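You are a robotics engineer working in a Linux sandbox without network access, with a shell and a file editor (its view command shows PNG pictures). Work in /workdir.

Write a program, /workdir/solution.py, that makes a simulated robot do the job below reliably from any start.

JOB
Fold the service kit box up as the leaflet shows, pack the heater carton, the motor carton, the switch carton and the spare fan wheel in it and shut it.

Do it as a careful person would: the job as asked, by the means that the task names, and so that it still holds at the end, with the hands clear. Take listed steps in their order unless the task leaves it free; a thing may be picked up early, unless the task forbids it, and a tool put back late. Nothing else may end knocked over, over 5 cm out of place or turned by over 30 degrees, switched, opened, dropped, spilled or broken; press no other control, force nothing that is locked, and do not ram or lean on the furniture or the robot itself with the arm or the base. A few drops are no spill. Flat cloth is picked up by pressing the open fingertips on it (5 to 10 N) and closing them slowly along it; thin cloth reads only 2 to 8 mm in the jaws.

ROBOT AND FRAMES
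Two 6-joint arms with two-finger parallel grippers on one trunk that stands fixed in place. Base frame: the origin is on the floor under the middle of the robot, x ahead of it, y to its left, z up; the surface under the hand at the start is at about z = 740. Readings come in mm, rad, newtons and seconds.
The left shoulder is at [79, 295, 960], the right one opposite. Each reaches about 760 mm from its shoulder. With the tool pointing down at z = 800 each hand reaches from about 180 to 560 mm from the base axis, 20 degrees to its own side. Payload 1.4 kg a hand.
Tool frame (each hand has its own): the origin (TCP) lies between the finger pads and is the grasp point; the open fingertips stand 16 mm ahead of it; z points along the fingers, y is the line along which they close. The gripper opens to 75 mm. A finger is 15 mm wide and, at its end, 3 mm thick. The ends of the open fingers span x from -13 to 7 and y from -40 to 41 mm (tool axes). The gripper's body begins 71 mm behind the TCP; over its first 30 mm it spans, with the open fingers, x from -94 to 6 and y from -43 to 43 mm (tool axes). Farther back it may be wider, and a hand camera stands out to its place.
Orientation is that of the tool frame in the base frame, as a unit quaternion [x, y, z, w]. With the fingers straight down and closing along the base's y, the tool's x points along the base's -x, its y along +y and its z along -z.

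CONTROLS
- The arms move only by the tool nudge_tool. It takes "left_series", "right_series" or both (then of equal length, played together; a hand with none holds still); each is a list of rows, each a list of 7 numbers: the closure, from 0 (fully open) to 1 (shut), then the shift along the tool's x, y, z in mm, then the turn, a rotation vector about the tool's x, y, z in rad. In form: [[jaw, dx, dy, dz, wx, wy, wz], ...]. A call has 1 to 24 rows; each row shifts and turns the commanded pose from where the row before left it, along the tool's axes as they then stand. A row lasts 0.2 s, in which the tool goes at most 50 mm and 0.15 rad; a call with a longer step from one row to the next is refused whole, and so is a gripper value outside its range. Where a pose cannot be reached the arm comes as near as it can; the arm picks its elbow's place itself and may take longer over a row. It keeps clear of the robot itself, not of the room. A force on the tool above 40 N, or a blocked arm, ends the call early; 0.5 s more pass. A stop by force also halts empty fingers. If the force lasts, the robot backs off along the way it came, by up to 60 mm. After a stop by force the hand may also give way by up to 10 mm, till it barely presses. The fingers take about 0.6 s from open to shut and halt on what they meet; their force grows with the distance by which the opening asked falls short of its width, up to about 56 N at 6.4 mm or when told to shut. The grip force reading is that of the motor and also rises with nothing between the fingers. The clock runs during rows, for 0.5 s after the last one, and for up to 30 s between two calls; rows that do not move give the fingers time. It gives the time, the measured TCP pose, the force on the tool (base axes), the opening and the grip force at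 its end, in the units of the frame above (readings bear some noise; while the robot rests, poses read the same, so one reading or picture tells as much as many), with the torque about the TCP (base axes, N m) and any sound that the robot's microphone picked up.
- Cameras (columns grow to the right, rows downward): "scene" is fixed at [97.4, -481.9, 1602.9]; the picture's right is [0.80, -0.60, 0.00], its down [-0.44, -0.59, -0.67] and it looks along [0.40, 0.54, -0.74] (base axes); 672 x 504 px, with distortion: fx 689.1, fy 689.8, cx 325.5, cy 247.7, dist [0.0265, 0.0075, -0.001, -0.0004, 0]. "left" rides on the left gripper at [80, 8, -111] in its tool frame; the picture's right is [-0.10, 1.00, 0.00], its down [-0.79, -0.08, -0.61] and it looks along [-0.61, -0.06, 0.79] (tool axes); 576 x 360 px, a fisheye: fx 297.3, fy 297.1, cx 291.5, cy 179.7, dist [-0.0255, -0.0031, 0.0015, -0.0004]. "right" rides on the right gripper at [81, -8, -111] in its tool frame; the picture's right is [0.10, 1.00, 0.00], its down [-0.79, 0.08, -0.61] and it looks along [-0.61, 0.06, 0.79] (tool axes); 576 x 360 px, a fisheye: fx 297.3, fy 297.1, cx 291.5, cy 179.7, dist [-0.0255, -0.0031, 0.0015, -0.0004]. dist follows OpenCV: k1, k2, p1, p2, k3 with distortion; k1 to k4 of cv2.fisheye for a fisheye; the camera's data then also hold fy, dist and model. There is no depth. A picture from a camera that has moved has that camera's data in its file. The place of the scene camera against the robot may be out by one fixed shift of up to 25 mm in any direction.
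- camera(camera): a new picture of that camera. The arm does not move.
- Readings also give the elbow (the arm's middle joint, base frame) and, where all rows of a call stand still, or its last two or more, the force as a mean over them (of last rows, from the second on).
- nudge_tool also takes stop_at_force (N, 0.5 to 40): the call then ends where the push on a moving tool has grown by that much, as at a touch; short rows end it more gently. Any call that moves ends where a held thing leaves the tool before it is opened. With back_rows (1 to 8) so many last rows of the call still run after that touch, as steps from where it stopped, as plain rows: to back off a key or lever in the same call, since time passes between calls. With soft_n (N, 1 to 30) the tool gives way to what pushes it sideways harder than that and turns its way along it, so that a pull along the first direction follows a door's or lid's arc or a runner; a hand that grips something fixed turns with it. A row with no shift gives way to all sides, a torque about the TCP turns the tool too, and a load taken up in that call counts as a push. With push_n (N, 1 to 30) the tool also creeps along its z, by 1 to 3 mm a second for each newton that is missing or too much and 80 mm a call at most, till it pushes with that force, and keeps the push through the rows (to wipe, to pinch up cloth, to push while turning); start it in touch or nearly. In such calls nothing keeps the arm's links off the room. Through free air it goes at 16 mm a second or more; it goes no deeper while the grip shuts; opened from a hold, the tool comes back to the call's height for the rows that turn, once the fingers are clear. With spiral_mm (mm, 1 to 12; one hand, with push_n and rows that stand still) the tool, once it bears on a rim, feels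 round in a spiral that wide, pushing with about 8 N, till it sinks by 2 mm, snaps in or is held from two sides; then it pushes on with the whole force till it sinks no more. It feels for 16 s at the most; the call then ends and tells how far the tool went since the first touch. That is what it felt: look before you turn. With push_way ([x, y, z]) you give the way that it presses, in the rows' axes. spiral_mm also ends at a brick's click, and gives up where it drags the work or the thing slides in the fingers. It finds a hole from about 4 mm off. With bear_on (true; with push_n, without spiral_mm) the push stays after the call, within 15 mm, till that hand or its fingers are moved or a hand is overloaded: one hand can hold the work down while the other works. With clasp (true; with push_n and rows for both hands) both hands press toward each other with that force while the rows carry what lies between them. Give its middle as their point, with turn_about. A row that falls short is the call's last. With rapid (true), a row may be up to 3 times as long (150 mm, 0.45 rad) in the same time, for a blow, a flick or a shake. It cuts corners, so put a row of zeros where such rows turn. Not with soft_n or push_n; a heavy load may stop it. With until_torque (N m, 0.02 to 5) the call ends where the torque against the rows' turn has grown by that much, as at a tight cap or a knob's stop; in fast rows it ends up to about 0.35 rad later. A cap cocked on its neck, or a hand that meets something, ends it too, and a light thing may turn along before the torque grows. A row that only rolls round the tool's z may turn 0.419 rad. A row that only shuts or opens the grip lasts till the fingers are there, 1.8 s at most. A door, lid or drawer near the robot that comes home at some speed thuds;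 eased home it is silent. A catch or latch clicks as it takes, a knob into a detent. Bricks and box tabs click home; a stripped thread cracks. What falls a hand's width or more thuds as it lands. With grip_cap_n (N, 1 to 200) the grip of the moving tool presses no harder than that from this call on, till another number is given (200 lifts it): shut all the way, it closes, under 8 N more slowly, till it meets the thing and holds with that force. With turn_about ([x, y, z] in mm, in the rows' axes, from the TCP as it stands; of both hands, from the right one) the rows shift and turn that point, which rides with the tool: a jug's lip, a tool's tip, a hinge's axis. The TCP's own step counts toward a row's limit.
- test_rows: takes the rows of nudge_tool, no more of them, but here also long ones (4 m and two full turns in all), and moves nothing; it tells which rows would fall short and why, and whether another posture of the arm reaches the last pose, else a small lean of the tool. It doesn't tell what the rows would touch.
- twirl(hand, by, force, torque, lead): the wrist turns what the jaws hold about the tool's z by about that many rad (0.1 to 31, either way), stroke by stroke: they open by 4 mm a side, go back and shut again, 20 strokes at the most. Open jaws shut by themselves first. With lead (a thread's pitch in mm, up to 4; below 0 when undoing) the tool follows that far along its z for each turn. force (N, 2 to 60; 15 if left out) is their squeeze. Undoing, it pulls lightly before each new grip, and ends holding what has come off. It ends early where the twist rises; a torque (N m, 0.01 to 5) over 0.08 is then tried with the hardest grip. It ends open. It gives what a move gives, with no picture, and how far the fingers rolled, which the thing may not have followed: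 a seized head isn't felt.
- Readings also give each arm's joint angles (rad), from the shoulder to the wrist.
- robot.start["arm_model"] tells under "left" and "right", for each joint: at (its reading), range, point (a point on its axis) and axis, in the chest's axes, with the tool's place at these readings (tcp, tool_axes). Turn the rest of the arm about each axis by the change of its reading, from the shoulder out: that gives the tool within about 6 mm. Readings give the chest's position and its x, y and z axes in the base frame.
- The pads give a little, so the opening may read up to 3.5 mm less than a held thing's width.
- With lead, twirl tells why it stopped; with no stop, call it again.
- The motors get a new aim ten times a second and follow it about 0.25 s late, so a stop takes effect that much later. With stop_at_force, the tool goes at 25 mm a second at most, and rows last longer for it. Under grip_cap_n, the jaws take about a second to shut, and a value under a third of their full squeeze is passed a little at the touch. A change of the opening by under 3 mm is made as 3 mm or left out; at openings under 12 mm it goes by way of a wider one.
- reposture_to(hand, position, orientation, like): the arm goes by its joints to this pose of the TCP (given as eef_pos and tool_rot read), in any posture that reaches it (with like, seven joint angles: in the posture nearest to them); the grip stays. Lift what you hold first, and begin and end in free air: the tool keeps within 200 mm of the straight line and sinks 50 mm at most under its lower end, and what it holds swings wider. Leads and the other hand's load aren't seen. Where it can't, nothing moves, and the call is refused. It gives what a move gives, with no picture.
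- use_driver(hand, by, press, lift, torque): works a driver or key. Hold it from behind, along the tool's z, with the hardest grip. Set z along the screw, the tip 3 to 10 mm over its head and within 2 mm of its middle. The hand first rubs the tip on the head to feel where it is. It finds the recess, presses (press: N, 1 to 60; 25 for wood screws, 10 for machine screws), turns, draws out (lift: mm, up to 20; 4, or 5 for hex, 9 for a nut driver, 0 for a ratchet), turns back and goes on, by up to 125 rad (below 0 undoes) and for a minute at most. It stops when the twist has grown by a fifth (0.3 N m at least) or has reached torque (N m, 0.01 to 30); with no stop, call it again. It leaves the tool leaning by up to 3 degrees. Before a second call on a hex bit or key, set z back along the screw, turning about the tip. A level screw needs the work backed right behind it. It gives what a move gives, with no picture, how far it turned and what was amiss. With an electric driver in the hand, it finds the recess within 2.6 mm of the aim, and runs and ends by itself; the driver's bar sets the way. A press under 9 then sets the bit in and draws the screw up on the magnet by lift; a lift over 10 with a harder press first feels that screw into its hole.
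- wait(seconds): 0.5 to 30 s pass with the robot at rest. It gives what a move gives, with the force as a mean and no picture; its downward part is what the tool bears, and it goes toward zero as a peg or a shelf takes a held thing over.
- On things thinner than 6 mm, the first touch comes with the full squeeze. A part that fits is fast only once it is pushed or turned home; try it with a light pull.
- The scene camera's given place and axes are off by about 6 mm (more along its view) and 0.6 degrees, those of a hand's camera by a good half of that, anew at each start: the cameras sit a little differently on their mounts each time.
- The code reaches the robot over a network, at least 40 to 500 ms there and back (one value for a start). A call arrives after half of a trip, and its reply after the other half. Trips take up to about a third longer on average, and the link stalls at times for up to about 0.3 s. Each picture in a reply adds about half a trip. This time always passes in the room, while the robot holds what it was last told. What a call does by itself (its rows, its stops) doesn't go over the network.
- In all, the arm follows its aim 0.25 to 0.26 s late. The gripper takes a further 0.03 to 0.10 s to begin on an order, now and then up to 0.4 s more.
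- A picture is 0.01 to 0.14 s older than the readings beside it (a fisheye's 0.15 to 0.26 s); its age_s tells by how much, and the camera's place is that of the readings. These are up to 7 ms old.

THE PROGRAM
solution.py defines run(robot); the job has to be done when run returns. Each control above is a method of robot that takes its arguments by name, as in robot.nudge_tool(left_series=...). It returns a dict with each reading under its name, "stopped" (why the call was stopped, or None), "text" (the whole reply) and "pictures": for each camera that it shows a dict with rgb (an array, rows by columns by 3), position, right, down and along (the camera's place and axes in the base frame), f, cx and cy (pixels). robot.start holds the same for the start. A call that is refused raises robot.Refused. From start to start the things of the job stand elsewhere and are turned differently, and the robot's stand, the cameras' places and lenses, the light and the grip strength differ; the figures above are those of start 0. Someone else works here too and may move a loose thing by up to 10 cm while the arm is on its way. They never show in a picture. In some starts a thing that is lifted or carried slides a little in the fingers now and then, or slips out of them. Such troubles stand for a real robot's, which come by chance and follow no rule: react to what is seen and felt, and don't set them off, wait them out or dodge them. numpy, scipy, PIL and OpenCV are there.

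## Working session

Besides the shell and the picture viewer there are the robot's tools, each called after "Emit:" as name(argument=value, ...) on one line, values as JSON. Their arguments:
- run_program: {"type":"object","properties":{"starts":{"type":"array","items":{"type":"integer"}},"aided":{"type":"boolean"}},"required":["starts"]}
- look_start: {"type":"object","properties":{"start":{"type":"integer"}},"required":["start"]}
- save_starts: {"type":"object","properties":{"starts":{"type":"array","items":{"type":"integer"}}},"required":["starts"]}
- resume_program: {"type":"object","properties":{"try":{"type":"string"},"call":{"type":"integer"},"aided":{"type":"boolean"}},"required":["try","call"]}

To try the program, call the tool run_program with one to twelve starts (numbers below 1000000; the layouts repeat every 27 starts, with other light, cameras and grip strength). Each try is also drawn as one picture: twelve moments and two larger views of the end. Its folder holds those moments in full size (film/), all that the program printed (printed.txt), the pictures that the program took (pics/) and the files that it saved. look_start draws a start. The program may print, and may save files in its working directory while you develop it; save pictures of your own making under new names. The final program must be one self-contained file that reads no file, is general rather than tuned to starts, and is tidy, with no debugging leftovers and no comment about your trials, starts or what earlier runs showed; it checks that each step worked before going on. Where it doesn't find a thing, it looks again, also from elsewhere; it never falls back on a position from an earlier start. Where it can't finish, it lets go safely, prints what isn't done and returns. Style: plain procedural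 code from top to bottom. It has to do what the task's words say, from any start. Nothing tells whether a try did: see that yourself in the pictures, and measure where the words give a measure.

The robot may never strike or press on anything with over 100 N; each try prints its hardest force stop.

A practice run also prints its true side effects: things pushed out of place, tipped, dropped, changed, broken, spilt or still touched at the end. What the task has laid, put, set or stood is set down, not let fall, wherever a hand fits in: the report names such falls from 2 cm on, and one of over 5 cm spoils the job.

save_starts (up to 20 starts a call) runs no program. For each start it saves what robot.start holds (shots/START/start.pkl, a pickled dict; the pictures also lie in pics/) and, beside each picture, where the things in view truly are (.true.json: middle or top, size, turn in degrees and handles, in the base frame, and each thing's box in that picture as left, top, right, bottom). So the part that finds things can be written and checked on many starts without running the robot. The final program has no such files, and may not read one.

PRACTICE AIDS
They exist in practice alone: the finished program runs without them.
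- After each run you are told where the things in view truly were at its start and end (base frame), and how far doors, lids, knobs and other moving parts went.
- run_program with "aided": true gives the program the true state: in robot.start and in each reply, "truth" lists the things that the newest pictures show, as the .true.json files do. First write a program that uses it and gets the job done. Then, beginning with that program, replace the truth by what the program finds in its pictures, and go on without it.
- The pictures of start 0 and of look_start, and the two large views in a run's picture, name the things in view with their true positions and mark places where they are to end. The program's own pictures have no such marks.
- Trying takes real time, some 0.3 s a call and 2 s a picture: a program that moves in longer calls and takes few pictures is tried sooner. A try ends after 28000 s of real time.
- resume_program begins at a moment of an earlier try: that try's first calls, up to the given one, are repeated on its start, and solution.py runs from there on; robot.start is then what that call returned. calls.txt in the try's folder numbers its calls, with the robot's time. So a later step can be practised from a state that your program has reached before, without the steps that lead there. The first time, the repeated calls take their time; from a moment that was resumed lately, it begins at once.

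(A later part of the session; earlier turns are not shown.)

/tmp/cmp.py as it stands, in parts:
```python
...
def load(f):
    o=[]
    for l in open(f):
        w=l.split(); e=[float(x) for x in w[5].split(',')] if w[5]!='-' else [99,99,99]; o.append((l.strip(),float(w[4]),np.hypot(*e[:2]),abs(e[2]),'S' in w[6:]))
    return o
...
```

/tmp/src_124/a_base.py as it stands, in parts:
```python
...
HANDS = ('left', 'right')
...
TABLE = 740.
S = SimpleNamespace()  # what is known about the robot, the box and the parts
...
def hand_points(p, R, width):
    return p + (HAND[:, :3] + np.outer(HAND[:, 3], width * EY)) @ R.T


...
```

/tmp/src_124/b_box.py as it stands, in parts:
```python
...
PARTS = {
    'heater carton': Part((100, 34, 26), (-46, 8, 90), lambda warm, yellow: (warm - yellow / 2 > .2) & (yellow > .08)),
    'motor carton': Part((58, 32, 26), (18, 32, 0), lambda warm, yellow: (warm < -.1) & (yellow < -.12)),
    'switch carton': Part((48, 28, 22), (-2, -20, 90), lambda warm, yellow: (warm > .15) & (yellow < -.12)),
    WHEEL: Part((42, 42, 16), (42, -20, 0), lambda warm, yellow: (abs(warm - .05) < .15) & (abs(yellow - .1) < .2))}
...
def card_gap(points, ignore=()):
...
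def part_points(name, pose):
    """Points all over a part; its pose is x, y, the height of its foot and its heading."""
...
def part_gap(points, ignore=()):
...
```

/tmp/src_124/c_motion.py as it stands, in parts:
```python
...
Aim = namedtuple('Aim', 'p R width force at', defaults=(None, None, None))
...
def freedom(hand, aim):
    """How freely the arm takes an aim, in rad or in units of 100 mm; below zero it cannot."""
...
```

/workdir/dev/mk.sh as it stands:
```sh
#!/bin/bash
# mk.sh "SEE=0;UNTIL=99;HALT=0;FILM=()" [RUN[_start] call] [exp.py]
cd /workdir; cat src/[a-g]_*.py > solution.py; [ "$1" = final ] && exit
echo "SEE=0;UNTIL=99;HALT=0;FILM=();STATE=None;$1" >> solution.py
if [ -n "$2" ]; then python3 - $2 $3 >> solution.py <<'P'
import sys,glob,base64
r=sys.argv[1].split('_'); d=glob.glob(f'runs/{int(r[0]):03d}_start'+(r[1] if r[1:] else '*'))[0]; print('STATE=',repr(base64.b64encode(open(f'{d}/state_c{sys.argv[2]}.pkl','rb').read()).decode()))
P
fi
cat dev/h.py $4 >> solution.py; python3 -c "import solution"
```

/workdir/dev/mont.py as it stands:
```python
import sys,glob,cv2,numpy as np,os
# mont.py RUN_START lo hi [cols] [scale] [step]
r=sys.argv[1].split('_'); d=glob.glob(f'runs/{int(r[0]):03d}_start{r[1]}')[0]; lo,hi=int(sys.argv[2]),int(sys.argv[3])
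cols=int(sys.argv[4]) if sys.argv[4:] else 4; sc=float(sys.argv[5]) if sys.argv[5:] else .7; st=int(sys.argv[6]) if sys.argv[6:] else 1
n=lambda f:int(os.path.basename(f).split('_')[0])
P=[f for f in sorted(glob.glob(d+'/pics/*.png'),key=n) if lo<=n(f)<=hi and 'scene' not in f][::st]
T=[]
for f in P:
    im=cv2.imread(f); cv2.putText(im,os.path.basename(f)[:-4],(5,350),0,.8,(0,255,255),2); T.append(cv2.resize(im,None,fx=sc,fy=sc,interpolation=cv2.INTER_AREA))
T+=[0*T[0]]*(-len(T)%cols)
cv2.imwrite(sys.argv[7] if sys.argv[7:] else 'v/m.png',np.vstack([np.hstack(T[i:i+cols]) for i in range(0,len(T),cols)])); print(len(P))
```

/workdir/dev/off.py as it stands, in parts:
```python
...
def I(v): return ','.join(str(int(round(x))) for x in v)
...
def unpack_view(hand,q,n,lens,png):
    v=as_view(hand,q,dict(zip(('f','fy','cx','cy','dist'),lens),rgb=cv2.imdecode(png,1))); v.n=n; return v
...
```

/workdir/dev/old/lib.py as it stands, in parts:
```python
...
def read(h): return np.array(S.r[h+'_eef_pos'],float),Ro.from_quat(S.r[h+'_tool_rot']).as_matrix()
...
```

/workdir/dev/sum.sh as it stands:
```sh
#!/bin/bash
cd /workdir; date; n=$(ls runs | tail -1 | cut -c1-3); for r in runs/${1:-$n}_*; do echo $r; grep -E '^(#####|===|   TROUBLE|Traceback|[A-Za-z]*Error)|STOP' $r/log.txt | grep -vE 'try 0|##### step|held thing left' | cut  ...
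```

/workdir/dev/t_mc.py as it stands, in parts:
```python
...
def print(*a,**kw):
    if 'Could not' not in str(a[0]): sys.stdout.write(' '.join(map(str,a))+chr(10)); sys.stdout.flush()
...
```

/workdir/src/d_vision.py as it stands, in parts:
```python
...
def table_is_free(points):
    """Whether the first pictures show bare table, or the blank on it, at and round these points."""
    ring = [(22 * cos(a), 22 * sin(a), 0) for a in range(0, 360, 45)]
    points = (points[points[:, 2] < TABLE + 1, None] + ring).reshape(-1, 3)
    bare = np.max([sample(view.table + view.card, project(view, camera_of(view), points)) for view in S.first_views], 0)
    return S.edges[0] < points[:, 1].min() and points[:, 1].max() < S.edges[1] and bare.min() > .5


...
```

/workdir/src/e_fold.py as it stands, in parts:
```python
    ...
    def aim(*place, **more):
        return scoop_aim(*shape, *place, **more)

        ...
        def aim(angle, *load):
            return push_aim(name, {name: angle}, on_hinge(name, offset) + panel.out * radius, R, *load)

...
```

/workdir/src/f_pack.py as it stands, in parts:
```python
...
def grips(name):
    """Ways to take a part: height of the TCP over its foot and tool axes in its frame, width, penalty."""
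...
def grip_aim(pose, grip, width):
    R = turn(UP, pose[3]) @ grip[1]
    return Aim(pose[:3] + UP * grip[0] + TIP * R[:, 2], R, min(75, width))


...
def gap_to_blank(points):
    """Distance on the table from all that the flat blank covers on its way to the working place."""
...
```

```bash
cd /workdir && dev/mk.sh final && dev/sum.sh 129; grep -h "GAINS\|NO BAL" runs/129_*/log.txt; head -c 2500 runs/129_start206/log.txt | grep -v "^#[0-9]" ; grep -v "^#[0-9]" runs/129_start206/log.txt | sed -n 1,50p | cut -c1-170
```

```text
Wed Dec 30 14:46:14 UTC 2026
runs/129_start162
=== pack the heater carton try 1 (call 778, step 8)
=== pack the motor carton try 1 (call 825, step 8)
##### END 966 t=2029
runs/129_start166
   TROUBLE the inner wall did not come down
=== lock the front wall try 1 (call 482, step 5)
##### END 1052 t=2227
runs/129_start175
   TROUBLE the switch carton has been moved
=== pack the switch carton try 1 (call 855, step 8)
##### END 967 t=1768
runs/129_start183
##### END 962 t=1928
runs/129_start189
=== pack the heater carton try 1 (call 800, step 8)
=== pack the motor carton try 1 (call 846, step 8)
=== pack the motor carton try 2 (call 864, step 8)
##### END 1004 t=1928
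runs/129_start193
##### END 933 t=2104
runs/129_start197
=== pack the heater carton try 1 (call 839, step 8)
##### END 1008 t=1757
runs/129_start202
   TROUBLE the heater carton has been moved
=== pack the heater carton try 1 (call 819, step 8)
##### END 990 t=1762
runs/129_start206
   TROUBLE no arm gets there
=== move the motor carton out of the way try 1 (call 70, step 1)
   TROUBLE no arm gets there
=== move the motor carton out of the way try 2 (call 74, step 1)
   TROUBLE no arm gets there
=== move the motor carton out of the way try 3 (call 78, step 1)
   TROUBLE no arm gets there
=== move the motor carton out of the way try 4 (call 82, step 1)
   TROUBLE no arm gets there
=== move the motor carton out of the way try 5 (call 86, step 1)
   TROUBLE no arm gets there
=== move the motor carton out of the way try 6 (call 90, step 1)
   TROUBLE no arm gets there
=== move the motor carton out of the way try 7 (call 94, step 1)
   TROUBLE no arm gets there
=== move the motor carton out of the way try 8 (call 98, step 1)
   TROUBLE no arm gets there
=== move the motor carton out of the way try 9 (call 102, step 1)
   TROUBLE no arm gets there
=== move the motor carton out of the way try 10 (call 106, step 1)
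   TROUBLE no arm gets there
=== move the motor carton out of the way try 11 (call 110, step 1)
   TROUBLE no arm gets there
##### FAILED GiveUp('move the motor carton out of the way')
runs/129_start210
##### END 974 t=1726
NO BALANCE
   GAINS {'left': [1.0, 1.0, 1.0], 'right': [1.0, 1.0, 1.0]}
   GAINS {'left': [1.05, 1.0, 0.99], 'right': [1.13, 1.0, 0.95]}
NO BALANCE
   GAINS {'left': [1.0, 1.0, 1.0], 'right': [1.0, 1.0, 1.0]}
   GAINS {'left': [1.03, 1.0, 1.05], 'right': [1.01, 1.0, 1.04]}
   GAINS {'left': [1.04, 1.0, 1.01], 'right': [1.06, 1.0, 0.97]}
   GAINS {'left': [1.03, 1.0, 1.01], 'right': [0.99, 1.0, 1.03]}
   GAINS {'left': [1.01, 1.0, 1.05], 'right': [0.99, 1.0, 1.08]}
   GAINS {'left': [0.99, 1.0, 1.05], 'right': [1.01, 1.0, 1.05]}
   GAINS {'left': [1.01, 1.0, 0.99], 'right': [1.04, 1.0, 0.97]}
   GAINS {'left': [0.98, 1.0, 1.04], 'right': [0.98, 1.0, 1.04]}
##### step 0 find the blank and the parts (call 0) t=0
=== measure the blank try 0 (call 0, step 0)
   GAINS {'left': [1.01, 1.0, 0.99], 'right': [1.04, 1.0, 0.97]}
   fit left 228 403,185,98
   fit left 131 407,186,99
   fit right 119 400,185,98
   fit right 43 415,182,98
   blank 403,185,98
   fit left 165 403,180,98
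   fit left 156 403,178,98
   fit left 130 400,187,99
   fit left 82 407,186,98
   fit left 199 399,182,98
   fit right 147 392,196,99
   fit right 67 396,197,98
   fit right 145 389,199,100
   fit right 102 407,203,99
   fit right 177 410,176,96
   CAL [402.3 179.5  97.3] off [ 0.3 -1.5] 98.0 -4,1,8,-1,-10,-11/7,-1,1 0,-1,2,45,-10,-18/19,2,-8
   PART heater carton 617,358,740,9 -236,149,0 err [6.2, 2.2, 0.0, 0.7]
   PART motor carton 482,480,740,21 -117,288,0 err [3.5, 1.2, 0.0, 1.9]
   PART switch carton 532,-165,740,15 -8
##### step 0 find the blank and the parts (call 0) t=0
=== measure the blank try 0 (call 0, step 0)
   GAINS {'left': [1.01, 1.0, 0.99], 'right': [1.04, 1.0, 0.97]}
   fit left 228 403,185,98
   fit left 131 407,186,99
   fit right 119 400,185,98
   fit right 43 415,182,98
   blank 403,185,98
   fit left 165 403,180,98
   fit left 156 403,178,98
   fit left 130 400,187,99
   fit left 82 407,186,98
   fit left 199 399,182,98
   fit right 147 392,196,99
   fit right 67 396,197,98
   fit right 145 389,199,100
   fit right 102 407,203,99
   fit right 177 410,176,96
   CAL [402.3 179.5  97.3] off [ 0.3 -1.5] 98.0 -4,1,8,-1,-10,-11/7,-1,1 0,-1,2,45,-10,-18/19,2,-8
   PART heater carton 617,358,740,9 -236,149,0 err [6.2, 2.2, 0.0, 0.7]
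   PART motor carton 482,480,740,21 -117,288,0 err [3.5, 1.2, 0.0, 1.9]
   PART switch carton 532,-165,740,15 -85,-358,0 err [-1.2, -1.8, 0.0, -1.0]
   PART spare fan wheel 304,-189,740,2 144,-353,0 err [-2.9, -0.4, 0.0, -45.4]
   SEE#66 review:912<survey 401,179,97  err [-1.0, -0.7, -0.6] 
##### step 1 clear the table round the blank (call 66) t=104
=== move the motor carton out of the way try 0 (call 66, step 1)
   TROUBLE no arm gets there
   SEE#70 review:912<handle 401,179,97  err [-1.1, -0.6, -0.7] 
=== move the motor carton out of the way try 1 (call 70, step 1)
   TROUBLE no arm gets there
   SEE#74 review:912<handle 401,179,97  err [-1.3, -0.7, -0.6] 
=== move the motor carton out of the way try 2 (call 74, step 1)
   TROUBLE no arm gets there
   SEE#78 review:912<handle 401,179,97  err [-1.4, -0.8, -0.6] 
=== move the motor carton out of the way try 3 (call 78, step 1)
   TROUBLE no arm gets there
   SEE#82 review:912<handle 401,179,97  err [-1.2, -0.7, -0.6] 
=== move the motor carton out of the way try 4 (call 82, step 1)
   TROUBLE no arm gets there
   SEE#86 review:912<handle 401,179,97  err [-1.2, -0.8, -0.6] 
=== move the motor carton out of the way try 5 (call 86, step 1)
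   TROUBLE no arm gets there
   SEE#90 review:912<handle 401,179,97  err [-1.2, -0.9, -0.6] 
=== move the motor carton out of the way try 6 (call 90, step 1)
   TROUBLE no arm gets there
   SEE#94 review:912<handle 401,179,97  err [-1.1, -0.8, -0.6] 
=== move the motor carton out of the way try 7 (call 94, step 1)
   TROUBLE no arm gets there
   SEE#98 review:912<handle 401,179,97  err [-0.9, -0.8, -0.6] 
=== move the motor carton out of the way try 8 (call 98, step 1)
```

```bash
cd /workdir && cat dev/off.py && cat src/c_motion.py
```

```text
import pickle,glob,sys,json,time
exec(''.join(open(f).read() for f in sorted(glob.glob('/workdir/src/[a-g]_*.py'))))
S.gains={h:np.ones(3) for h in HANDS}; S.missed=np.zeros(4); S.creased={}; S.errors={h:np.zeros(9) for h in HANDS}; S.angles=dict.fromkeys(PANELS,0.); S.parts={}; S.sizes={n:p.size for n,p in PARTS.items()}; S.mirror=1; S.carried=None; S.latched=False; S.place=None; S.sightings=[]; S.lid_hand='right'; S.aim={h:home(h) for h in HANDS}; S.jaws=dict.fromkeys(HANDS,0.)
def I(v): return ','.join(str(int(round(x))) for x in v)
def things(k):
    T={}
    for c in ('scene','left','right'):
        t=json.load(open(f'/workdir/shots/{k}/pics/000_{c}.true.json')); T.update({x['name']:x for x in (t.get('things',t) if isinstance(t,dict) else t)})
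    return T
def layout(k):
    T=things(k); b=T['service kit box']; S.pose=np.array([*b['centre'][:2],wrap(b['yaw']+90)]); S.mirror=-1 if sin(S.pose[2])>0 else 1; S.lid_hand='right' if S.mirror>0 else 'left'
    S.parts={n:np.array([*T[n]['centre'][:2],TABLE,T[n]['yaw']]) for n in PARTS}; S.angles=dict.fromkeys(PANELS,0.)
def unpack_view(hand,q,n,lens,png):
    v=as_view(hand,q,dict(zip(('f','fy','cx','cy','dist'),lens),rgb=cv2.imdecode(png,1))); v.n=n; return v
def records(run,kind=None):
    r=str(run).split('_')
    with open(glob.glob(f'/workdir/runs/{int(r[0]):03d}_start'+(r[1] if r[1:] else '*')+'/data.pkl')[0],'rb') as f:
        class U(pickle.Unpickler):
            def find_class(s,m,n): return Aim if n=='Aim' else super().find_class(m,n)
        while f.peek(1):
            r=U(f).load()
            if kind in (None,r['kind']): yield r
def restore(r): vars(S).update(pickle.loads(pickle.dumps(r['state']))); S.mount={h:Aim(*m) for h,m in S.mount.items()}; return [unpack_view(*v) for v in r['views']]
def pic(run,n):
    r=str(run).split('_'); d=glob.glob(f'/workdir/runs/{int(r[0]):03d}_start{r[1]}')[0]
    f=[f for f in glob.glob(d+f'/pics/{n:03d}_*.png') if 'scene' not in f][0]; hand=f.split('_')[-1][:-4]
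    j=json.load(open(f[:-3]+'json')); j['rgb']=cv2.imread(f)[...,::-1].copy()
    m=NOMINAL[hand]; A=frame(np.array(j['along']),np.array(j['right'])); R=A@m.R.T; p=j['position']-R@m.p
    v=as_view(hand,inverse(hand,p,R)[0],j); v.n=n; v.rgb=j['rgb']; return v
def pics(run):
    import os
    r=str(run).split('_'); d=glob.glob(f'/workdir/runs/{int(r[0]):03d}_start{r[1]}')[0]
    return sorted({int(os.path.basename(f).split('_')[0]) for f in glob.glob(d+'/pics/*.png')}-{0})
class _R: pass
S.robot=_R(); S.robot.start=S.reply=pickle.load(open('/workdir/shots/0/start.pkl','rb')); NOMINAL={h:given_mount(h) for h in HANDS}; S.mount=dict(NOMINAL)
# ---------------------------------------------------------------- moving

# A pose of the fingertips with an opening (None keeps it) and a force that the hand is to exert at a point.
Aim = namedtuple('Aim', 'p R width force at', defaults=(None, None, None))
Option = namedtuple('Option', 'score hand aims shape')


def other(hand):
    return HANDS[hand == 'left']


def call(control, **arguments):
    try:
        reply = getattr(S.robot, control)(**arguments)
    except S.robot.Refused as refusal:
        raise Trouble(f'{control} was refused: {refusal}')
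    if control not in ('camera', 'test_rows'):
        S.reply = reply
        S.clicked |= 'click' in reply['text']
    return reply


def reading(hand):
    R = Rotation.from_quat(S.reply[hand + '_tool_rot']).as_matrix()
    return S.reply[hand + '_eef_pos'] + TIP * R[:, 2], R


def opening(hand):
    return S.reply[hand + '_opening']


def corrected(hand, q, errors=None):
    """Where the hand truly is at these joint readings, given the errors of the joints and of the shoulder's place."""
    errors = S.errors[hand] if errors is None else errors
    p, R = forward(hand, q + errors[:6] + sag(q))[:2]
    return Aim(p + errors[6:], R)


def actual(hand):
    return corrected(hand, inverse(hand, *reading(hand))[0])


def joints(hand, aim):
    q = inverse(hand, aim.p - S.errors[hand][6:], aim.R)[0] - S.errors[hand][:6]
    return q - sag(q)


def command(hand, aim):
    """The pose to ask for: the soft joints have to be led beyond the aim to exert its force."""
    q = joints(hand, aim)
    if aim.force is not None:
        axes, places = forward(hand, q + S.errors[hand][:6])[2:]
        lever = (aim.p if aim.at is None else aim.at) - S.errors[hand][6:] - places
        q = q + np.cross(axes, lever / 1000) @ aim.force / STIFFNESS
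    return forward(hand, q)[:2]


def in_box(p, R, width=None, force=None, at=None, pose=None):
    origin, axes = box_frame(pose)
    return Aim(origin + axes @ p, axes @ R * (1, S.mirror, 1), width,
               None if force is None else axes @ force, None if at is None else origin + axes @ at)


def to_box(aim):
    origin, axes = box_frame()
    return Aim((aim.p - origin) @ axes, axes.T @ aim.R * (1, S.mirror, 1), aim.width,
               None if aim.force is None else aim.force @ axes)


def clear_of(aim, up=0, back=0, width=None):
    """An aim without its force, raised and drawn back along the fingers."""
    return Aim(aim.p + UP * up - back * aim.R[:, 2], aim.R, aim.width if width is None else width)


def row(start, end, jaw):
    (p, R), (p_end, R_end) = start, end
    shift = p_end - TIP * R_end[:, 2] - p + TIP * R[:, 2]
    return [float(value) for value in (jaw, *(shift @ R), *turn_vector(R.T @ R_end))]


def move(paths, step=25, spin=.12, again=2, resumes=8, **options):
    """Lead the hands together through their aims, by at most `step` mm and `spin` rad a row.
    It tilts aims that prove out of reach, and goes on after a stop that only card slipping off a finger has caused."""
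    poses = {hand: [S.sent[hand]] for hand in paths}
    jaws = {hand: [S.jaws[hand]] for hand in paths}
    heading_for = []
    for index in range(max(map(len, paths.values()))):
        legs, count = {}, 1
        for hand, aims in paths.items():
            S.aim[hand] = aim = aims[min(index, len(aims) - 1)]
            (p, R), (p_end, R_end), jaw = poses[hand][-1], command(hand, aim), jaws[hand][-1]
            jaw_end = jaw if aim.width is None else np.clip(1 - aim.width / 75, 0, 1)
            legs[hand] = p, R, jaw, p_end - p, turn_vector(R.T @ R_end), jaw_end - jaw
            count = max(count, np.linalg.norm(p_end - p) / step, np.linalg.norm(legs[hand][4]) / spin)
        for share in np.linspace(0, 1, int(np.ceil(count)) + 1)[1:]:
            heading_for.append(index)
            for hand, (p, R, jaw, shift, twist, closing) in legs.items():
                poses[hand].append((p + shift * share, R @ rotation(twist * share)))
                jaws[hand].append(np.clip(jaw + closing * share, 0, 1))
    rows = {hand: list(map(row, poses[hand], poses[hand][1:], jaws[hand][1:])) for hand in paths}
    for first in range(0, len(heading_for), 24):
        reply = call('nudge_tool', **{hand + '_series': rows[hand][first:first + 24] for hand in paths}, **options)
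        ended = re.search(r'(?:stopped in|as the arm can:) row (\d+)', reply['stopped'] or reply['text'])
        last = min(len(heading_for), first + (int(ended[1]) if ended else 24))
        for hand in paths:
            S.sent[hand], S.jaws[hand] = poses[hand][last], jaws[hand][last]
        rest = {hand: aims[min(heading_for[last - 1], len(aims) - 1):] for hand, aims in paths.items()}
        if reply['stopped']:
            S.sent = {hand: reading(hand) for hand in HANDS}
            if resumes and not S.carried and 'left the tool' in reply['stopped']:
                rest = {hand: rest.get(hand, []) + [S.aim[hand]] for hand in HANDS}
                return move(rest, step, spin, again, resumes - 1, **options)
            S.aim = {hand: actual(hand)._replace(width=opening(hand)) for hand in HANDS}
            raise Trouble(reply['stopped'])
        if 'out of reach' in reply['text']:
            for hand in paths:
                if f'{hand} hand out of reach' in reply['text']:
                    S.sent[hand], S.aim[hand] = reading(hand), actual(hand)._replace(width=opening(hand))
                    rest[hand] = [eased(hand, aim, .16 - .05 * again) for aim in rest[hand]]
            if again:
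                return move(rest, step, spin, again - 1, resumes, **options)
            raise Trouble('a pose was out of reach')


def go(hand, aims, **options):
    move({hand: aims}, **options)


def follow(hand, aims, lead=0, gain=.8, **options):
    """Go through the aims with a lead that makes up for the arm's lag; gives the lead for what follows."""
    go(hand, [aim._replace(p=aim.p + lead) for aim in aims], **options)
    lead = lead + gain * (aims[-1].p - actual(hand).p)
    return lead * min(1, 35 / np.linalg.norm(lead))


def trace(hand, aims, lead=0, **options):
    for aim in aims:
        lead = follow(hand, [aim], lead, **options)
    return lead


def set_jaws(hand, width, rows=3, **options):
    go(hand, [S.aim[hand]._replace(width=width)] * rows, **options)


def freedom(hand, aim):
    """How freely the arm takes an aim, in rad or in units of 100 mm; below zero it cannot."""
    sent = command(hand, aim)
    margins = [(hand_points(aim.p, aim.R, aim.width or 0)[HAND[:, 2] < -61, 2].min() - TABLE) / 100,
               inverse(hand, aim.p - S.errors[hand][6:], aim.R)[1] / 100]
    if aim.force is not None:
        margins += [1.25 - np.linalg.norm(sent[0] - aim.p) / 100,
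                    3 * (.36 - np.linalg.norm(turn_vector(sent[1] @ aim.R.T)))]
    for p, R in [sent] + [aim[:2]] * (aim.force is not None):
        q, stretch = inverse(hand, p, R)
        points = hand_points(p, R, 40)
        trunk = np.interp(points[:, 2], [850, 930], [178, 150]) - 25 * (HAND[:, 0] > 55)
        margins += [(q - LOW).min(), (HIGH - q).min(), stretch / 100, (points[:, 0] - trunk).min() / 150,
                    (forward(hand, q)[3][3:, 0].min() - 165) / 200]
    return min(margins)


def eased(hand, aim, margin):
    """The aim, tilted about the fingertips as little as it takes to give the arm that much freedom."""
    tilted = (aim._replace(R=turn(sign * axis, angle) @ aim.R)
              for angle in range(0, 25, 3) for axis in np.eye(3) for sign in (1, -1))
    return max(tilted, key=lambda pose: min(margin, freedom(hand, pose)))


def ranked(candidates, ignore=(), depth=0, gap=None):
    """Options, best first, from (hand, aims, penalty, shape). The hand has to clear the parts, and with `gap`
    also the card from `depth` behind the fingertips on, but for what `ignore` names."""
    options = []
    for hand, aims, penalty, shape in candidates:
        least = .3
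        for aim in aims:
            least = min(least, freedom(hand, aim)) if least > 0 else least
        if least > 0:
            options.append(Option(least - penalty, hand, aims, shape))

    def fits(option):
        points = np.array([hand_points(aim.p, aim.R, aim.width or 0) for aim in option.aims])
        return part_gap(points.reshape(-1, 3), ignore) > 3 and (
            gap is None or card_gap(points[:, HAND[:, 2] <= -depth].reshape(-1, 3), ignore) > gap)

    return list(itertools.islice(filter(fits, sorted(options, key=lambda option: -option.score)), 250))


def passable(*options):
    """Ask the robot whether it can play these options one after the other."""
    rows, last = {hand: [] for hand in HANDS}, dict(S.sent)
    for _, hand, aims, _ in options:
        start, end = joints(hand, S.aim[hand]), joints(hand, aims[0])
        for aim in [corrected(hand, start + (end - start) * share) for share in (.33, .66)] + list(aims):
            rows[hand].append(row(last[hand], command(hand, aim), .5))
            rows[other(hand)].append([.5] + [0.] * 6)
            last[hand] = command(hand, aim)
    return 'fall short' not in call('test_rows', **{hand + '_series': rows[hand] for hand in HANDS})['text']


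def choose(options, skip=0):
    """The best option that the robot can play; `skip` passes over those that have been tried."""
    playable = list(itertools.islice(filter(passable, options[:20]), skip + 1))
    if not playable:
        raise Trouble('no arm gets there')
    return playable[-1]


def arm_gap(hand, aim):
    return apart(arm_balls(hand, aim.p, aim.R), arm_balls(other(hand), *actual(other(hand))[:2]))


def room(hand, aim):
    """Clearance of a hand, and of what it carries, from the card, the parts, the table and the other arm."""
    points = hand_points(aim.p, aim.R, aim.width)
    if S.carried and S.carried[0] == hand:
        points = np.vstack([points, aim.p + S.carried[1] @ aim.R.T])
    return min(card_gap(points), part_gap(points), points[:, 2].min() - TABLE, arm_gap(hand, aim) - 10,
               20 + 200 * freedom(hand, aim))


def travel(hand, aim, step=40):
    """Swing through free air to an aim, by a higher way if the direct one is not clear."""
    def raised(pose, height):
        return np.clip(joints(hand, clear_of(pose, height)), LOW + .1, HIGH - .1)

    start = S.aim[hand]
    width = 75 * (1 - S.jaws[hand]) if aim.width is None else aim.width
    routes = [[]] + [[raised(start, height), raised(aim, height)] for height in (40, 90, 150)]
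    routes += [[raised(start, height), joints(hand, home(hand)), raised(aim, height)] for height in (60, 130)]
    wanted = min(22, room(hand, clear_of(start, width=width)), room(hand, clear_of(aim, width=width))) - 3
    paths = []
    for route in routes:
        route = [joints(hand, start)] + route + [joints(hand, aim)]
        path = [corrected(hand, q)._replace(width=width) for a, b in zip(route, route[1:])
                for q in np.linspace(a, b, int(abs(b - a).max() / .1) + 2)[1:]]
        paths.append((min(room(hand, pose) for pose in path), path))
        if paths[-1][0] >= wanted:
            break
    go(hand, max(paths, key=lambda entry: entry[0])[1], step=step, spin=.145)


def home(hand):
    """Beside the box and well above it, with the camera on it."""
    return Aim(np.array([330., 280 * SIDE[hand], 945]), turn(EX, -35 * SIDE[hand]) @ frame(-UP, -EX), 75)


def settle(hand):
    """Name the commanded pose outright, as the relative steps add up small errors."""
    p, R = S.sent[hand]
    call('reposture_to', hand=hand, position=(p - TIP * R[:, 2]).tolist(),
         orientation=Rotation.from_matrix(R).as_quat().tolist())


def go_home(hand):
    if np.linalg.norm(S.aim[hand].p - home(hand).p) > 1:
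        S.errors[hand] = S.usual_errors[hand]
        travel(hand, home(hand)._replace(width=None))
        set_jaws(hand, 75, grip_cap_n=200)
        settle(hand)


def pointing(hand, p, lean, side=0, roll=0):
    """Fingers down at p, leaning away from the shoulder and to the side, and rolled."""
    out = unit((p - shoulder(hand)) * (1, 1, 0))
    return frame(out * np.tan(np.radians(lean)) + cross(UP, out) * np.tan(np.radians(side)) - UP, turn(UP, roll) @ -out)
```

```bash
cd /workdir && sed -n '/^def see_part/,$p' src/d_vision.py
```

```text
def see_part(name, views):
    """Note where a part lies, or forget it if the pictures do not show it. A fainter sight will do in its old place."""
    merit, pose, size = sight_part(name, views)
    before = S.parts.pop(name, None)
    if merit > .35 or merit > .15 and before is not None and np.linalg.norm((pose - before)[:2]) < 25:
        if before is not None:
            pose[3] = before[3] + wrap(pose[3] - before[3], 180) * (name != WHEEL)
        S.parts[name], S.sizes[name] = pose, size
    return name in S.parts


def table_edge(side):
    """How far the table reaches to one side. The floor has its colour, but begins with a step in brightness."""
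    ys, steps = np.arange(300, 700, 2.), 0
    points = np.dstack(np.broadcast_arrays(np.arange(330, 640, 4.)[:, None], ys * side, TABLE))
    for view in S.first_views:
        near, far = (project(view, camera_of(view), points + gap * side * EY) for gap in (-6, 6))
        other_things = np.minimum(sample(view.table, near), sample(view.table, far)) < .5
        step = np.ma.array(sample(view.shade, near) - sample(view.shade, far), mask=other_things)
        steps += np.ma.median(step, 0).filled(0) * (step.count(0) > 20)
    return side * ys[steps.argmax() if steps.max() > .2 else -1]


def table_is_free(points):
    """Whether the first pictures show bare table, or the blank on it, at and round these points."""
    ring = [(22 * cos(a), 22 * sin(a), 0) for a in range(0, 360, 45)]
    points = (points[points[:, 2] < TABLE + 1, None] + ring).reshape(-1, 3)
    bare = np.max([sample(view.table + view.card, project(view, camera_of(view), points)) for view in S.first_views], 0)
    return S.edges[0] < points[:, 1].min() and points[:, 1].max() < S.edges[1] and bare.min() > .5


def scan_table(shift=0):
    """Pictures of the whole table within reach."""
    views = []
    for hand in HANDS:
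        go_home(other(hand))
        for x, lean in ((290, 0), (400, 27)):
            travel(hand, Aim(np.array([x + abs(shift) / 3, (230 + shift) * SIDE[hand], 975]),
                             turn(EY, -lean) @ frame(-UP, -EX), 75))
            views.append(snap(hand))
    go_home(HANDS[1])
    return views


def look_closely(point):
    """A picture of a place on the table, from as steeply above as the nearer arm gets."""
    hand = HANDS[int(point[1] < 0)]
    aims = (clear_of(Aim(point, pointing(hand, point, lean), 75), back=back)
            for lean in range(0, 61, 10) for back in (130, 180, 230))
    travel(hand, next((aim for aim in aims if aim.p[0] < 570 and freedom(hand, aim) > .1), home(hand)))
    view = snap(hand)
    go_home(hand)
    return view


def find_part(name):
    """Scan the table for a part, and take a close look at what may be that part."""
    for shift in (0, 150, -130):
        views = scan_table(shift)
        glimpse = sight_part(name, views)[1]
        if see_part(name, views) or glimpse is not None and see_part(name, [look_closely(glimpse[:3])]):
            return
    raise Trouble(f'the {name} is nowhere to be seen')


# ---------------------------------------------------------------- the first look round

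def fit_blank(view, poses):
    """The camera's pose and that of the blank as one picture shows its flat panels, and how well it bears them out."""
    fits, flat = [], ~family([name for name in NAMES if S.angles[name]])
    for pose in poses:
        pose = search_poses([view], pose, (45, 45, 9), (5, 5, 3))[0]
        cameras, pose, _ = refine([view], [camera_of(view)], pose, S.angles, (20, 12, 6, 3, 2), flat, 8)
        found, missed = agreement([view], cameras, pose, S.angles, flat)
        fits.append((found - missed, cameras[0], pose))
    return max(fits, key=lambda fit: fit[0])


def find_blank():
    for shift in (0, -130, 150):
        views, fits = balanced(scan_table(shift)), []
        for view in views:
            poses = search_poses([view], (460, 0, 0), (200, 340, 175), (20, 20, 10))
            turned = next(pose for pose in poses if abs(wrap(pose[2] - poses[0][2])) > 100)
            fits.append(fit_blank(view, [poses[0], turned]))
        merit, _, pose = max(fits, key=lambda fit: fit[0])
        if merit > 50:
            return pose, views
    raise GiveUp('the blank is nowhere to be seen')


def sight_blank(hand):
    """Look at the blank from several postures: the joint readings, and the hand's true pose relative to the blank."""
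    middle, views, sightings = in_box([0, 55, 0], np.eye(3)).p, [], []
    for lean, side, roll, height in ((10, 0, 0, 150), (30, 25, -60, 100), (5, -25, 60, 100), (35, -10, 20, 80)):
        p = middle + [0, 50 * SIDE[hand], height]
        R = pointing(hand, p, lean, side * SIDE[hand], roll * SIDE[hand])
        toward = unit((shoulder(hand) - p) * (1, 1, 0))
        travel(hand, max((Aim(p + toward * back, R, 75) for back in range(0, 240, 10)),
                         key=lambda aim: min(.15, freedom(hand, aim), (arm_gap(hand, aim) - 30) / 200)))
        views.append(snap(hand))
    go_home(hand)
    views.append(snap(hand))
    if not S.sightings:
        S.mount[hand] = fit_mount(views)
    for view in views:
        merit, camera, (x, y, heading) = fit_blank(view, [S.pose])
        R, axes = camera.R @ S.mount[hand].R.T, turn(UP, heading)
        if merit > 30:
            sightings.append((hand, view.q, (camera.p - R @ S.mount[hand].p - (x, y, TABLE)) @ axes, axes.T @ R))
    if len(sightings) < 3:
        raise Trouble('the blank was not seen well enough')
    return sightings


def calibrate():
    """Find the errors of the arms' readings from all sightings of the blank, at each place where it has rested."""
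    S.angles = {name: angle * (angle > 15) for name, angle in S.angles.items()}
    rests = S.sightings + [(S.pose, sight_blank('left') + sight_blank('right'))]

    def residuals(x):
        errors = dict(zip(HANDS, x[:18].reshape(2, 9)))
        parts = [x[:18] / np.tile([.012, .012, .012, .05, .05, .05, 12, 12, 5], 2)]
        for hand in HANDS:
            p, R = np.array([300, 330 * SIDE[hand], 914]), frame(-UP, -EX)
            parts.append((corrected(hand, inverse(hand, p, R)[0], errors[hand]).p - p) / 5)
        for pose, (_, sightings) in zip(x[18:].reshape(-1, 3), rests):
            origin, axes = np.r_[pose[:2], TABLE], turn(UP, pose[2])
            for hand, q, p, R in sightings:
                tool = corrected(hand, q, errors[hand])
                parts += [origin + axes @ p - tool.p, turn_vector(axes @ R @ tool.R.T) / .005]
        return np.concatenate(parts)

    start = least_squares(residuals, np.concatenate([np.zeros(18)] + [pose for pose, _ in rests]), x_scale='jac').x
    fit = least_squares(residuals, start, x_scale='jac', loss='soft_l1', f_scale=2)
    if np.percentile(abs(fit.fun[-6 * len(rests[-1][1]):]), 82) > 3.5:
        raise Trouble('the sightings of the blank disagree')
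    S.pose, S.errors, S.sightings = fit.x[-3:], dict(zip(HANDS, fit.x[:18].reshape(2, 9))), rests
    S.usual_errors = dict(S.errors)
    for hand in HANDS:
        S.aim[hand] = corrected(hand, inverse(hand, *S.sent[hand])[0])._replace(width=75)


def survey():
    def locate(_):
        S.pose, S.first_views = find_blank()
        calibrate()

    insist('measure the blank', lambda: S.sightings, locate, 3)
    S.mirror = -1 if sin(S.pose[2]) > 0 else 1
    S.lid_hand = 'right' if S.mirror > 0 else 'left'
    S.edges = table_edge(-1), table_edge(1)
    for name in PARTS:
        see_part(name, S.first_views)
    review()
```

```bash
cd /workdir && cat >> dev/off.py <<'E'
def load_state(run,call):
    r=str(run).split('_'); d=glob.glob(f'/workdir/runs/{int(r[0]):03d}_start{r[1]}')[0]
    st,n,off,step,truth,fv=pickle.load(open(f'{d}/state_c{call}.pkl','rb')); vars(S).update(st)
    S.aim={h:Aim(*a) for h,a in S.aim.items()}; S.mount={h:Aim(*a) for h,a in S.mount.items()}; S.first_views=[unpack_view(*v) for v in fv]; return truth
E
cat > /tmp/a.py <<'E'
exec(open('/workdir/dev/off.py').read())
load_state('129_206',66)
print(S.edges, S.pose, {n:I(p) for n,p in S.parts.items()}, S.sizes)
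name='motor carton'
for n in PARTS: print(n, gap_to_blank(part_points(n,S.parts[n])))
goals=[]
cnt=np.zeros(4)
for x, y in itertools.product(range(380, 601, 55), range(-550, 551, 50)):
    r=[]
    for heading in range(0,180,45):
        goal = np.array([x, y, TABLE, heading]); points = part_points(name, goal)
        r.append((abs(y)>200, table_is_free(points), part_gap(points,[name])>38, gap_to_blank(points)>55))
        if all(r[-1]): goals.append(goal)
    if abs(y)>200: print(x,y,np.sum(r,0))
print(len(goals))
pose=S.parts[name]
for hand,(grip,width,pen) in itertools.product(HANDS,grips(name)):
    take=grip_aim(pose,grip,width+30)
    if freedom(hand,take)>.06: print(hand,width,round(pen,2),round(freedom(hand,take),2),round(card_gap(hand_points(*take[:3])),1), round(part_gap(hand_points(*take[:3]),[name]),1))
E
python3 /tmp/a.py | paste - - - | cut -c1-200
```

```text
(np.float64(-698.0), np.float64(320.0)) [401.27299846 178.82097033  97.35408122] {'heater carton': '617,358,740,9', 'motor carton': '482,480,740,21', 'switch carton': '532,-165,740,15', 'spare fan whe
switch carton 0.0	spare fan wheel 0.0	380 -550 [4 0 4 4]
380 -500 [4 0 4 4]	380 -450 [4 0 4 4]	380 -400 [4 0 4 4]
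380 -350 [4 1 4 4]	380 -300 [4 4 4 4]	380 -250 [4 4 3 0]
380 250 [4 4 4 0]	380 300 [4 0 4 0]	380 350 [4 0 4 0]
380 400 [4 0 4 0]	380 450 [4 0 4 0]	380 500 [4 0 4 0]
380 550 [4 0 4 1]	435 -550 [4 0 4 4]	435 -500 [4 0 4 4]
435 -450 [4 0 4 4]	435 -400 [4 0 4 4]	435 -350 [4 1 4 4]
435 -300 [4 4 4 3]	435 -250 [4 4 4 0]	435 250 [4 4 4 0]
435 300 [4 0 4 0]	435 350 [4 0 4 0]	435 400 [4 0 4 0]
435 450 [4 0 4 0]	435 500 [4 0 4 0]	435 550 [4 0 4 1]
490 -550 [4 0 4 4]	490 -500 [4 0 4 4]	490 -450 [4 0 4 4]
490 -400 [4 0 4 4]	490 -350 [4 1 4 4]	490 -300 [4 4 4 4]
490 -250 [4 4 2 0]	490 250 [4 1 4 0]	490 300 [4 0 4 0]
490 350 [4 0 4 0]	490 400 [4 0 4 0]	490 450 [4 0 4 0]
490 500 [4 0 4 0]	490 550 [4 0 4 4]	545 -550 [4 0 4 4]
545 -500 [4 0 4 4]	545 -450 [4 0 4 4]	545 -400 [4 0 4 4]
545 -350 [4 1 4 4]	545 -300 [4 4 4 4]	545 -250 [4 4 4 2]
545 250 [4 0 4 0]	545 300 [4 0 0 0]	545 350 [4 0 0 0]
545 400 [4 0 0 0]	545 450 [4 0 4 0]	545 500 [4 0 4 4]
545 550 [4 0 4 4]	600 -550 [4 0 4 4]	600 -500 [4 0 4 4]
600 -450 [4 0 4 4]	600 -400 [4 0 4 4]	600 -350 [4 2 4 4]
600 -300 [4 4 4 4]	600 -250 [4 4 4 4]	600 250 [4 4 4 0]
600 300 [4 0 0 0]	600 350 [4 0 0 2]	600 400 [4 0 0 4]
600 450 [4 0 4 4]	600 500 [4 0 4 4]	600 550 [4 0 4 4]
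31	left 58 0.18 0.07 4.1 2.3	left 58 0.13 0.39 12.3 23.5
left 58 0.08 0.61 11.6 40.0	left 58 0.03 0.56 10.8 40.0	left 58 0.08 0.46 11.0 40.0
left 58 0.13 0.34 10.8 40.0	left 58 0.18 0.17 10.6 40.0	left 32 0.0 0.35 27.0 40.0
left 32 0.05 0.75 29.4 40.0	left 32 0.1 0.57 30.4 40.0	left 32 0.15 0.17 14.0 40.0
left 58 0.18 0.07 11.7 40.0	left 58 0.13 0.39 11.9 40.0	left 58 0.08 0.61 11.4 40.0
left 58 0.03 0.61 10.7 40.0	left 58 0.08 0.52 10.9 40.0	left 58 0.13 0.41 11.1 32.4
left 58 0.18 0.17 11.2 7.9		
```

```bash
cd /workdir && python3 dev/mont.py 129_206 1 25 2 1.0
```

```text
4
```

View /workdir/v/m.png

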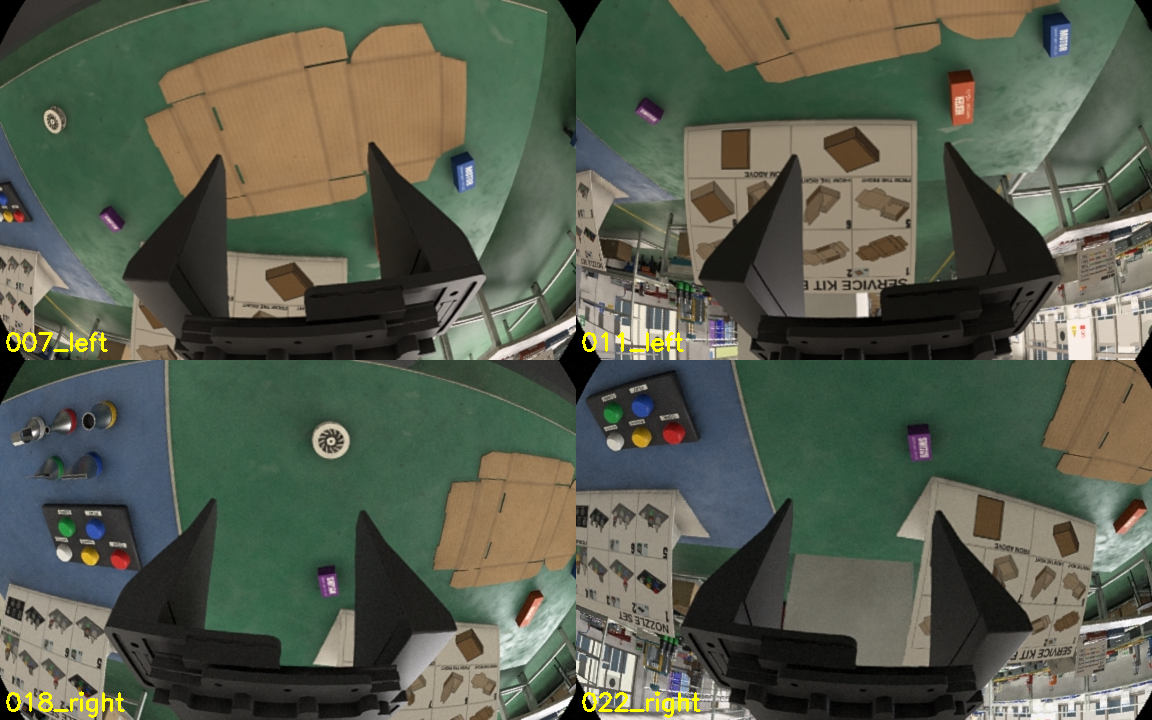

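```bash
cd /workdir && cat dev/t_edge.py; cat dev/t_table.py | head -30; ls runs | awk -F_ '$1>=118' | wc -l; ls runs | awk -F_ '$1>=118' | tr '\n' ' '
```

```text
exec(open('/workdir/dev/off.py').read())
import warnings; warnings.simplefilter('ignore')
def steps(view, side):
    xs, ys = np.arange(330, 640, 4.), np.arange(250, 700, 2.) * side
    best = np.zeros(len(ys)); sl=best*0
    g = np.log(view.image.sum(2) + 18)
    for slope in np.linspace(-.04, .04, 9):
        P = np.dstack(np.broadcast_arrays(xs[:, None], ys + slope * (xs[:, None] - 480), TABLE))
        a, b = (project(view, camera_of(view), P + d * side * EY) for d in (-4, 4))
        ok = (sample(view.table, a) > .5) & (sample(view.table, b) > .5)
        d = np.where(ok, sample(g, a) - sample(g, b), np.nan)
        m = np.nan_to_num(np.nanmedian(d, 0)) * (ok.sum(0) > 20)
        sl = np.where(abs(m) > abs(best), slope, sl); best = np.where(abs(m) > abs(best), m, best)
    return ys, best, sl
def peaks(ys,b,sl):
    b=b.copy(); out=[]
    for _ in range(3):
        i=abs(b).argmax(); out.append(f'{ys[i]:.0f}:{b[i]:+.2f}/{sl[i]:+.2f}'); b[max(0,i-6):i+7]=0
    return ' '.join(out)
runs = '090_5 097_0 101_0 097_25 104_25 097_7 101_8 109_12 113_12 109_14 109_2 113_1 113_16 113_9'.split()
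for run in runs:
    vs = restore(next(records(run, 'part')))
    print(run, *[peaks(*steps(v, 1)) for v in vs[:2]], sep=' | ')
for k in range(27):
    st=pickle.load(open(f'/workdir/shots/{k}/start.pkl','rb')); S.robot=SimpleNamespace(start=st); S.reply=st; S.errors={h:np.zeros(9) for h in HANDS}
    S.mount={h:given_mount(h) for h in HANDS}
    v=as_view('left',inverse('left',*reading('left'))[0],st['pictures']['left'])
    print(k, I(reading('left')[0]), peaks(*steps(v,1)))
exec(open('/workdir/dev/off.py').read())
xs=np.arange(750,200,-4.);ys=np.arange(700,-700,-4.)
X,Y=np.meshgrid(xs,ys,indexing='ij');P=np.dstack([X,Y,0*X+740])
rows=[]
for run in sys.argv[1:]:
    r=next(records(run,'part')); vs=restore(r); v=vs[0]; row=[]
    px=project(v,camera_of(v),P)
    row.append(np.dstack([sample(v.image[...,c],px) for c in (2,1,0)]).astype(np.uint8))
    row.append(cv2.applyColorMap(np.uint8(np.clip(-sample(v.warm,px)*300,0,255)),cv2.COLORMAP_JET))
    px=project(vs[1],camera_of(vs[1]),P)
    row.append(cv2.applyColorMap(np.uint8(np.clip(-sample(vs[1].warm,px)*300,0,255)),cv2.COLORMAP_JET))
    if 'table_map' in globals():
        S.first_views=vs; row.append(np.uint8(np.dstack([table_map(P.reshape(-1,3)).reshape(X.shape)*255]*3)))
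    cv2.putText(row[0],run,(3,14),0,.5,(255,255,255),1); rows.append(np.hstack(row))
cv2.imwrite('/workdir/v/s.png',np.vstack(rows))
65
118_start18 119_start19 119_start20 119_start21 119_start22 120_start22 121_start22 122_start22 123_start50 124_start108 124_start110 124_start115 124_start117 124_start119 124_start123 124_start126 124_start132 124_start133 124_start134 125_start110 125_start115 125_start116 125_start123 125_start126 125_start134 126_start136 126_start138 126_start141 126_start143 126_start145 126_start147 126_start149 126_start151 126_start152 126_start155 126_start157 126_start158 127_start136 127_start138 127_start145 127_start147 127_start151 127_start157 128_start162 128_start166 128_start167 128_start170 128_start171 128_start174 128_start175 128_start178 128_start181 128_start183 128_start184 128_start186 129_start162 129_start166 129_start175 129_start183 129_start189 129_start193 129_start197 129_start202 129_start206 129_start210 
```

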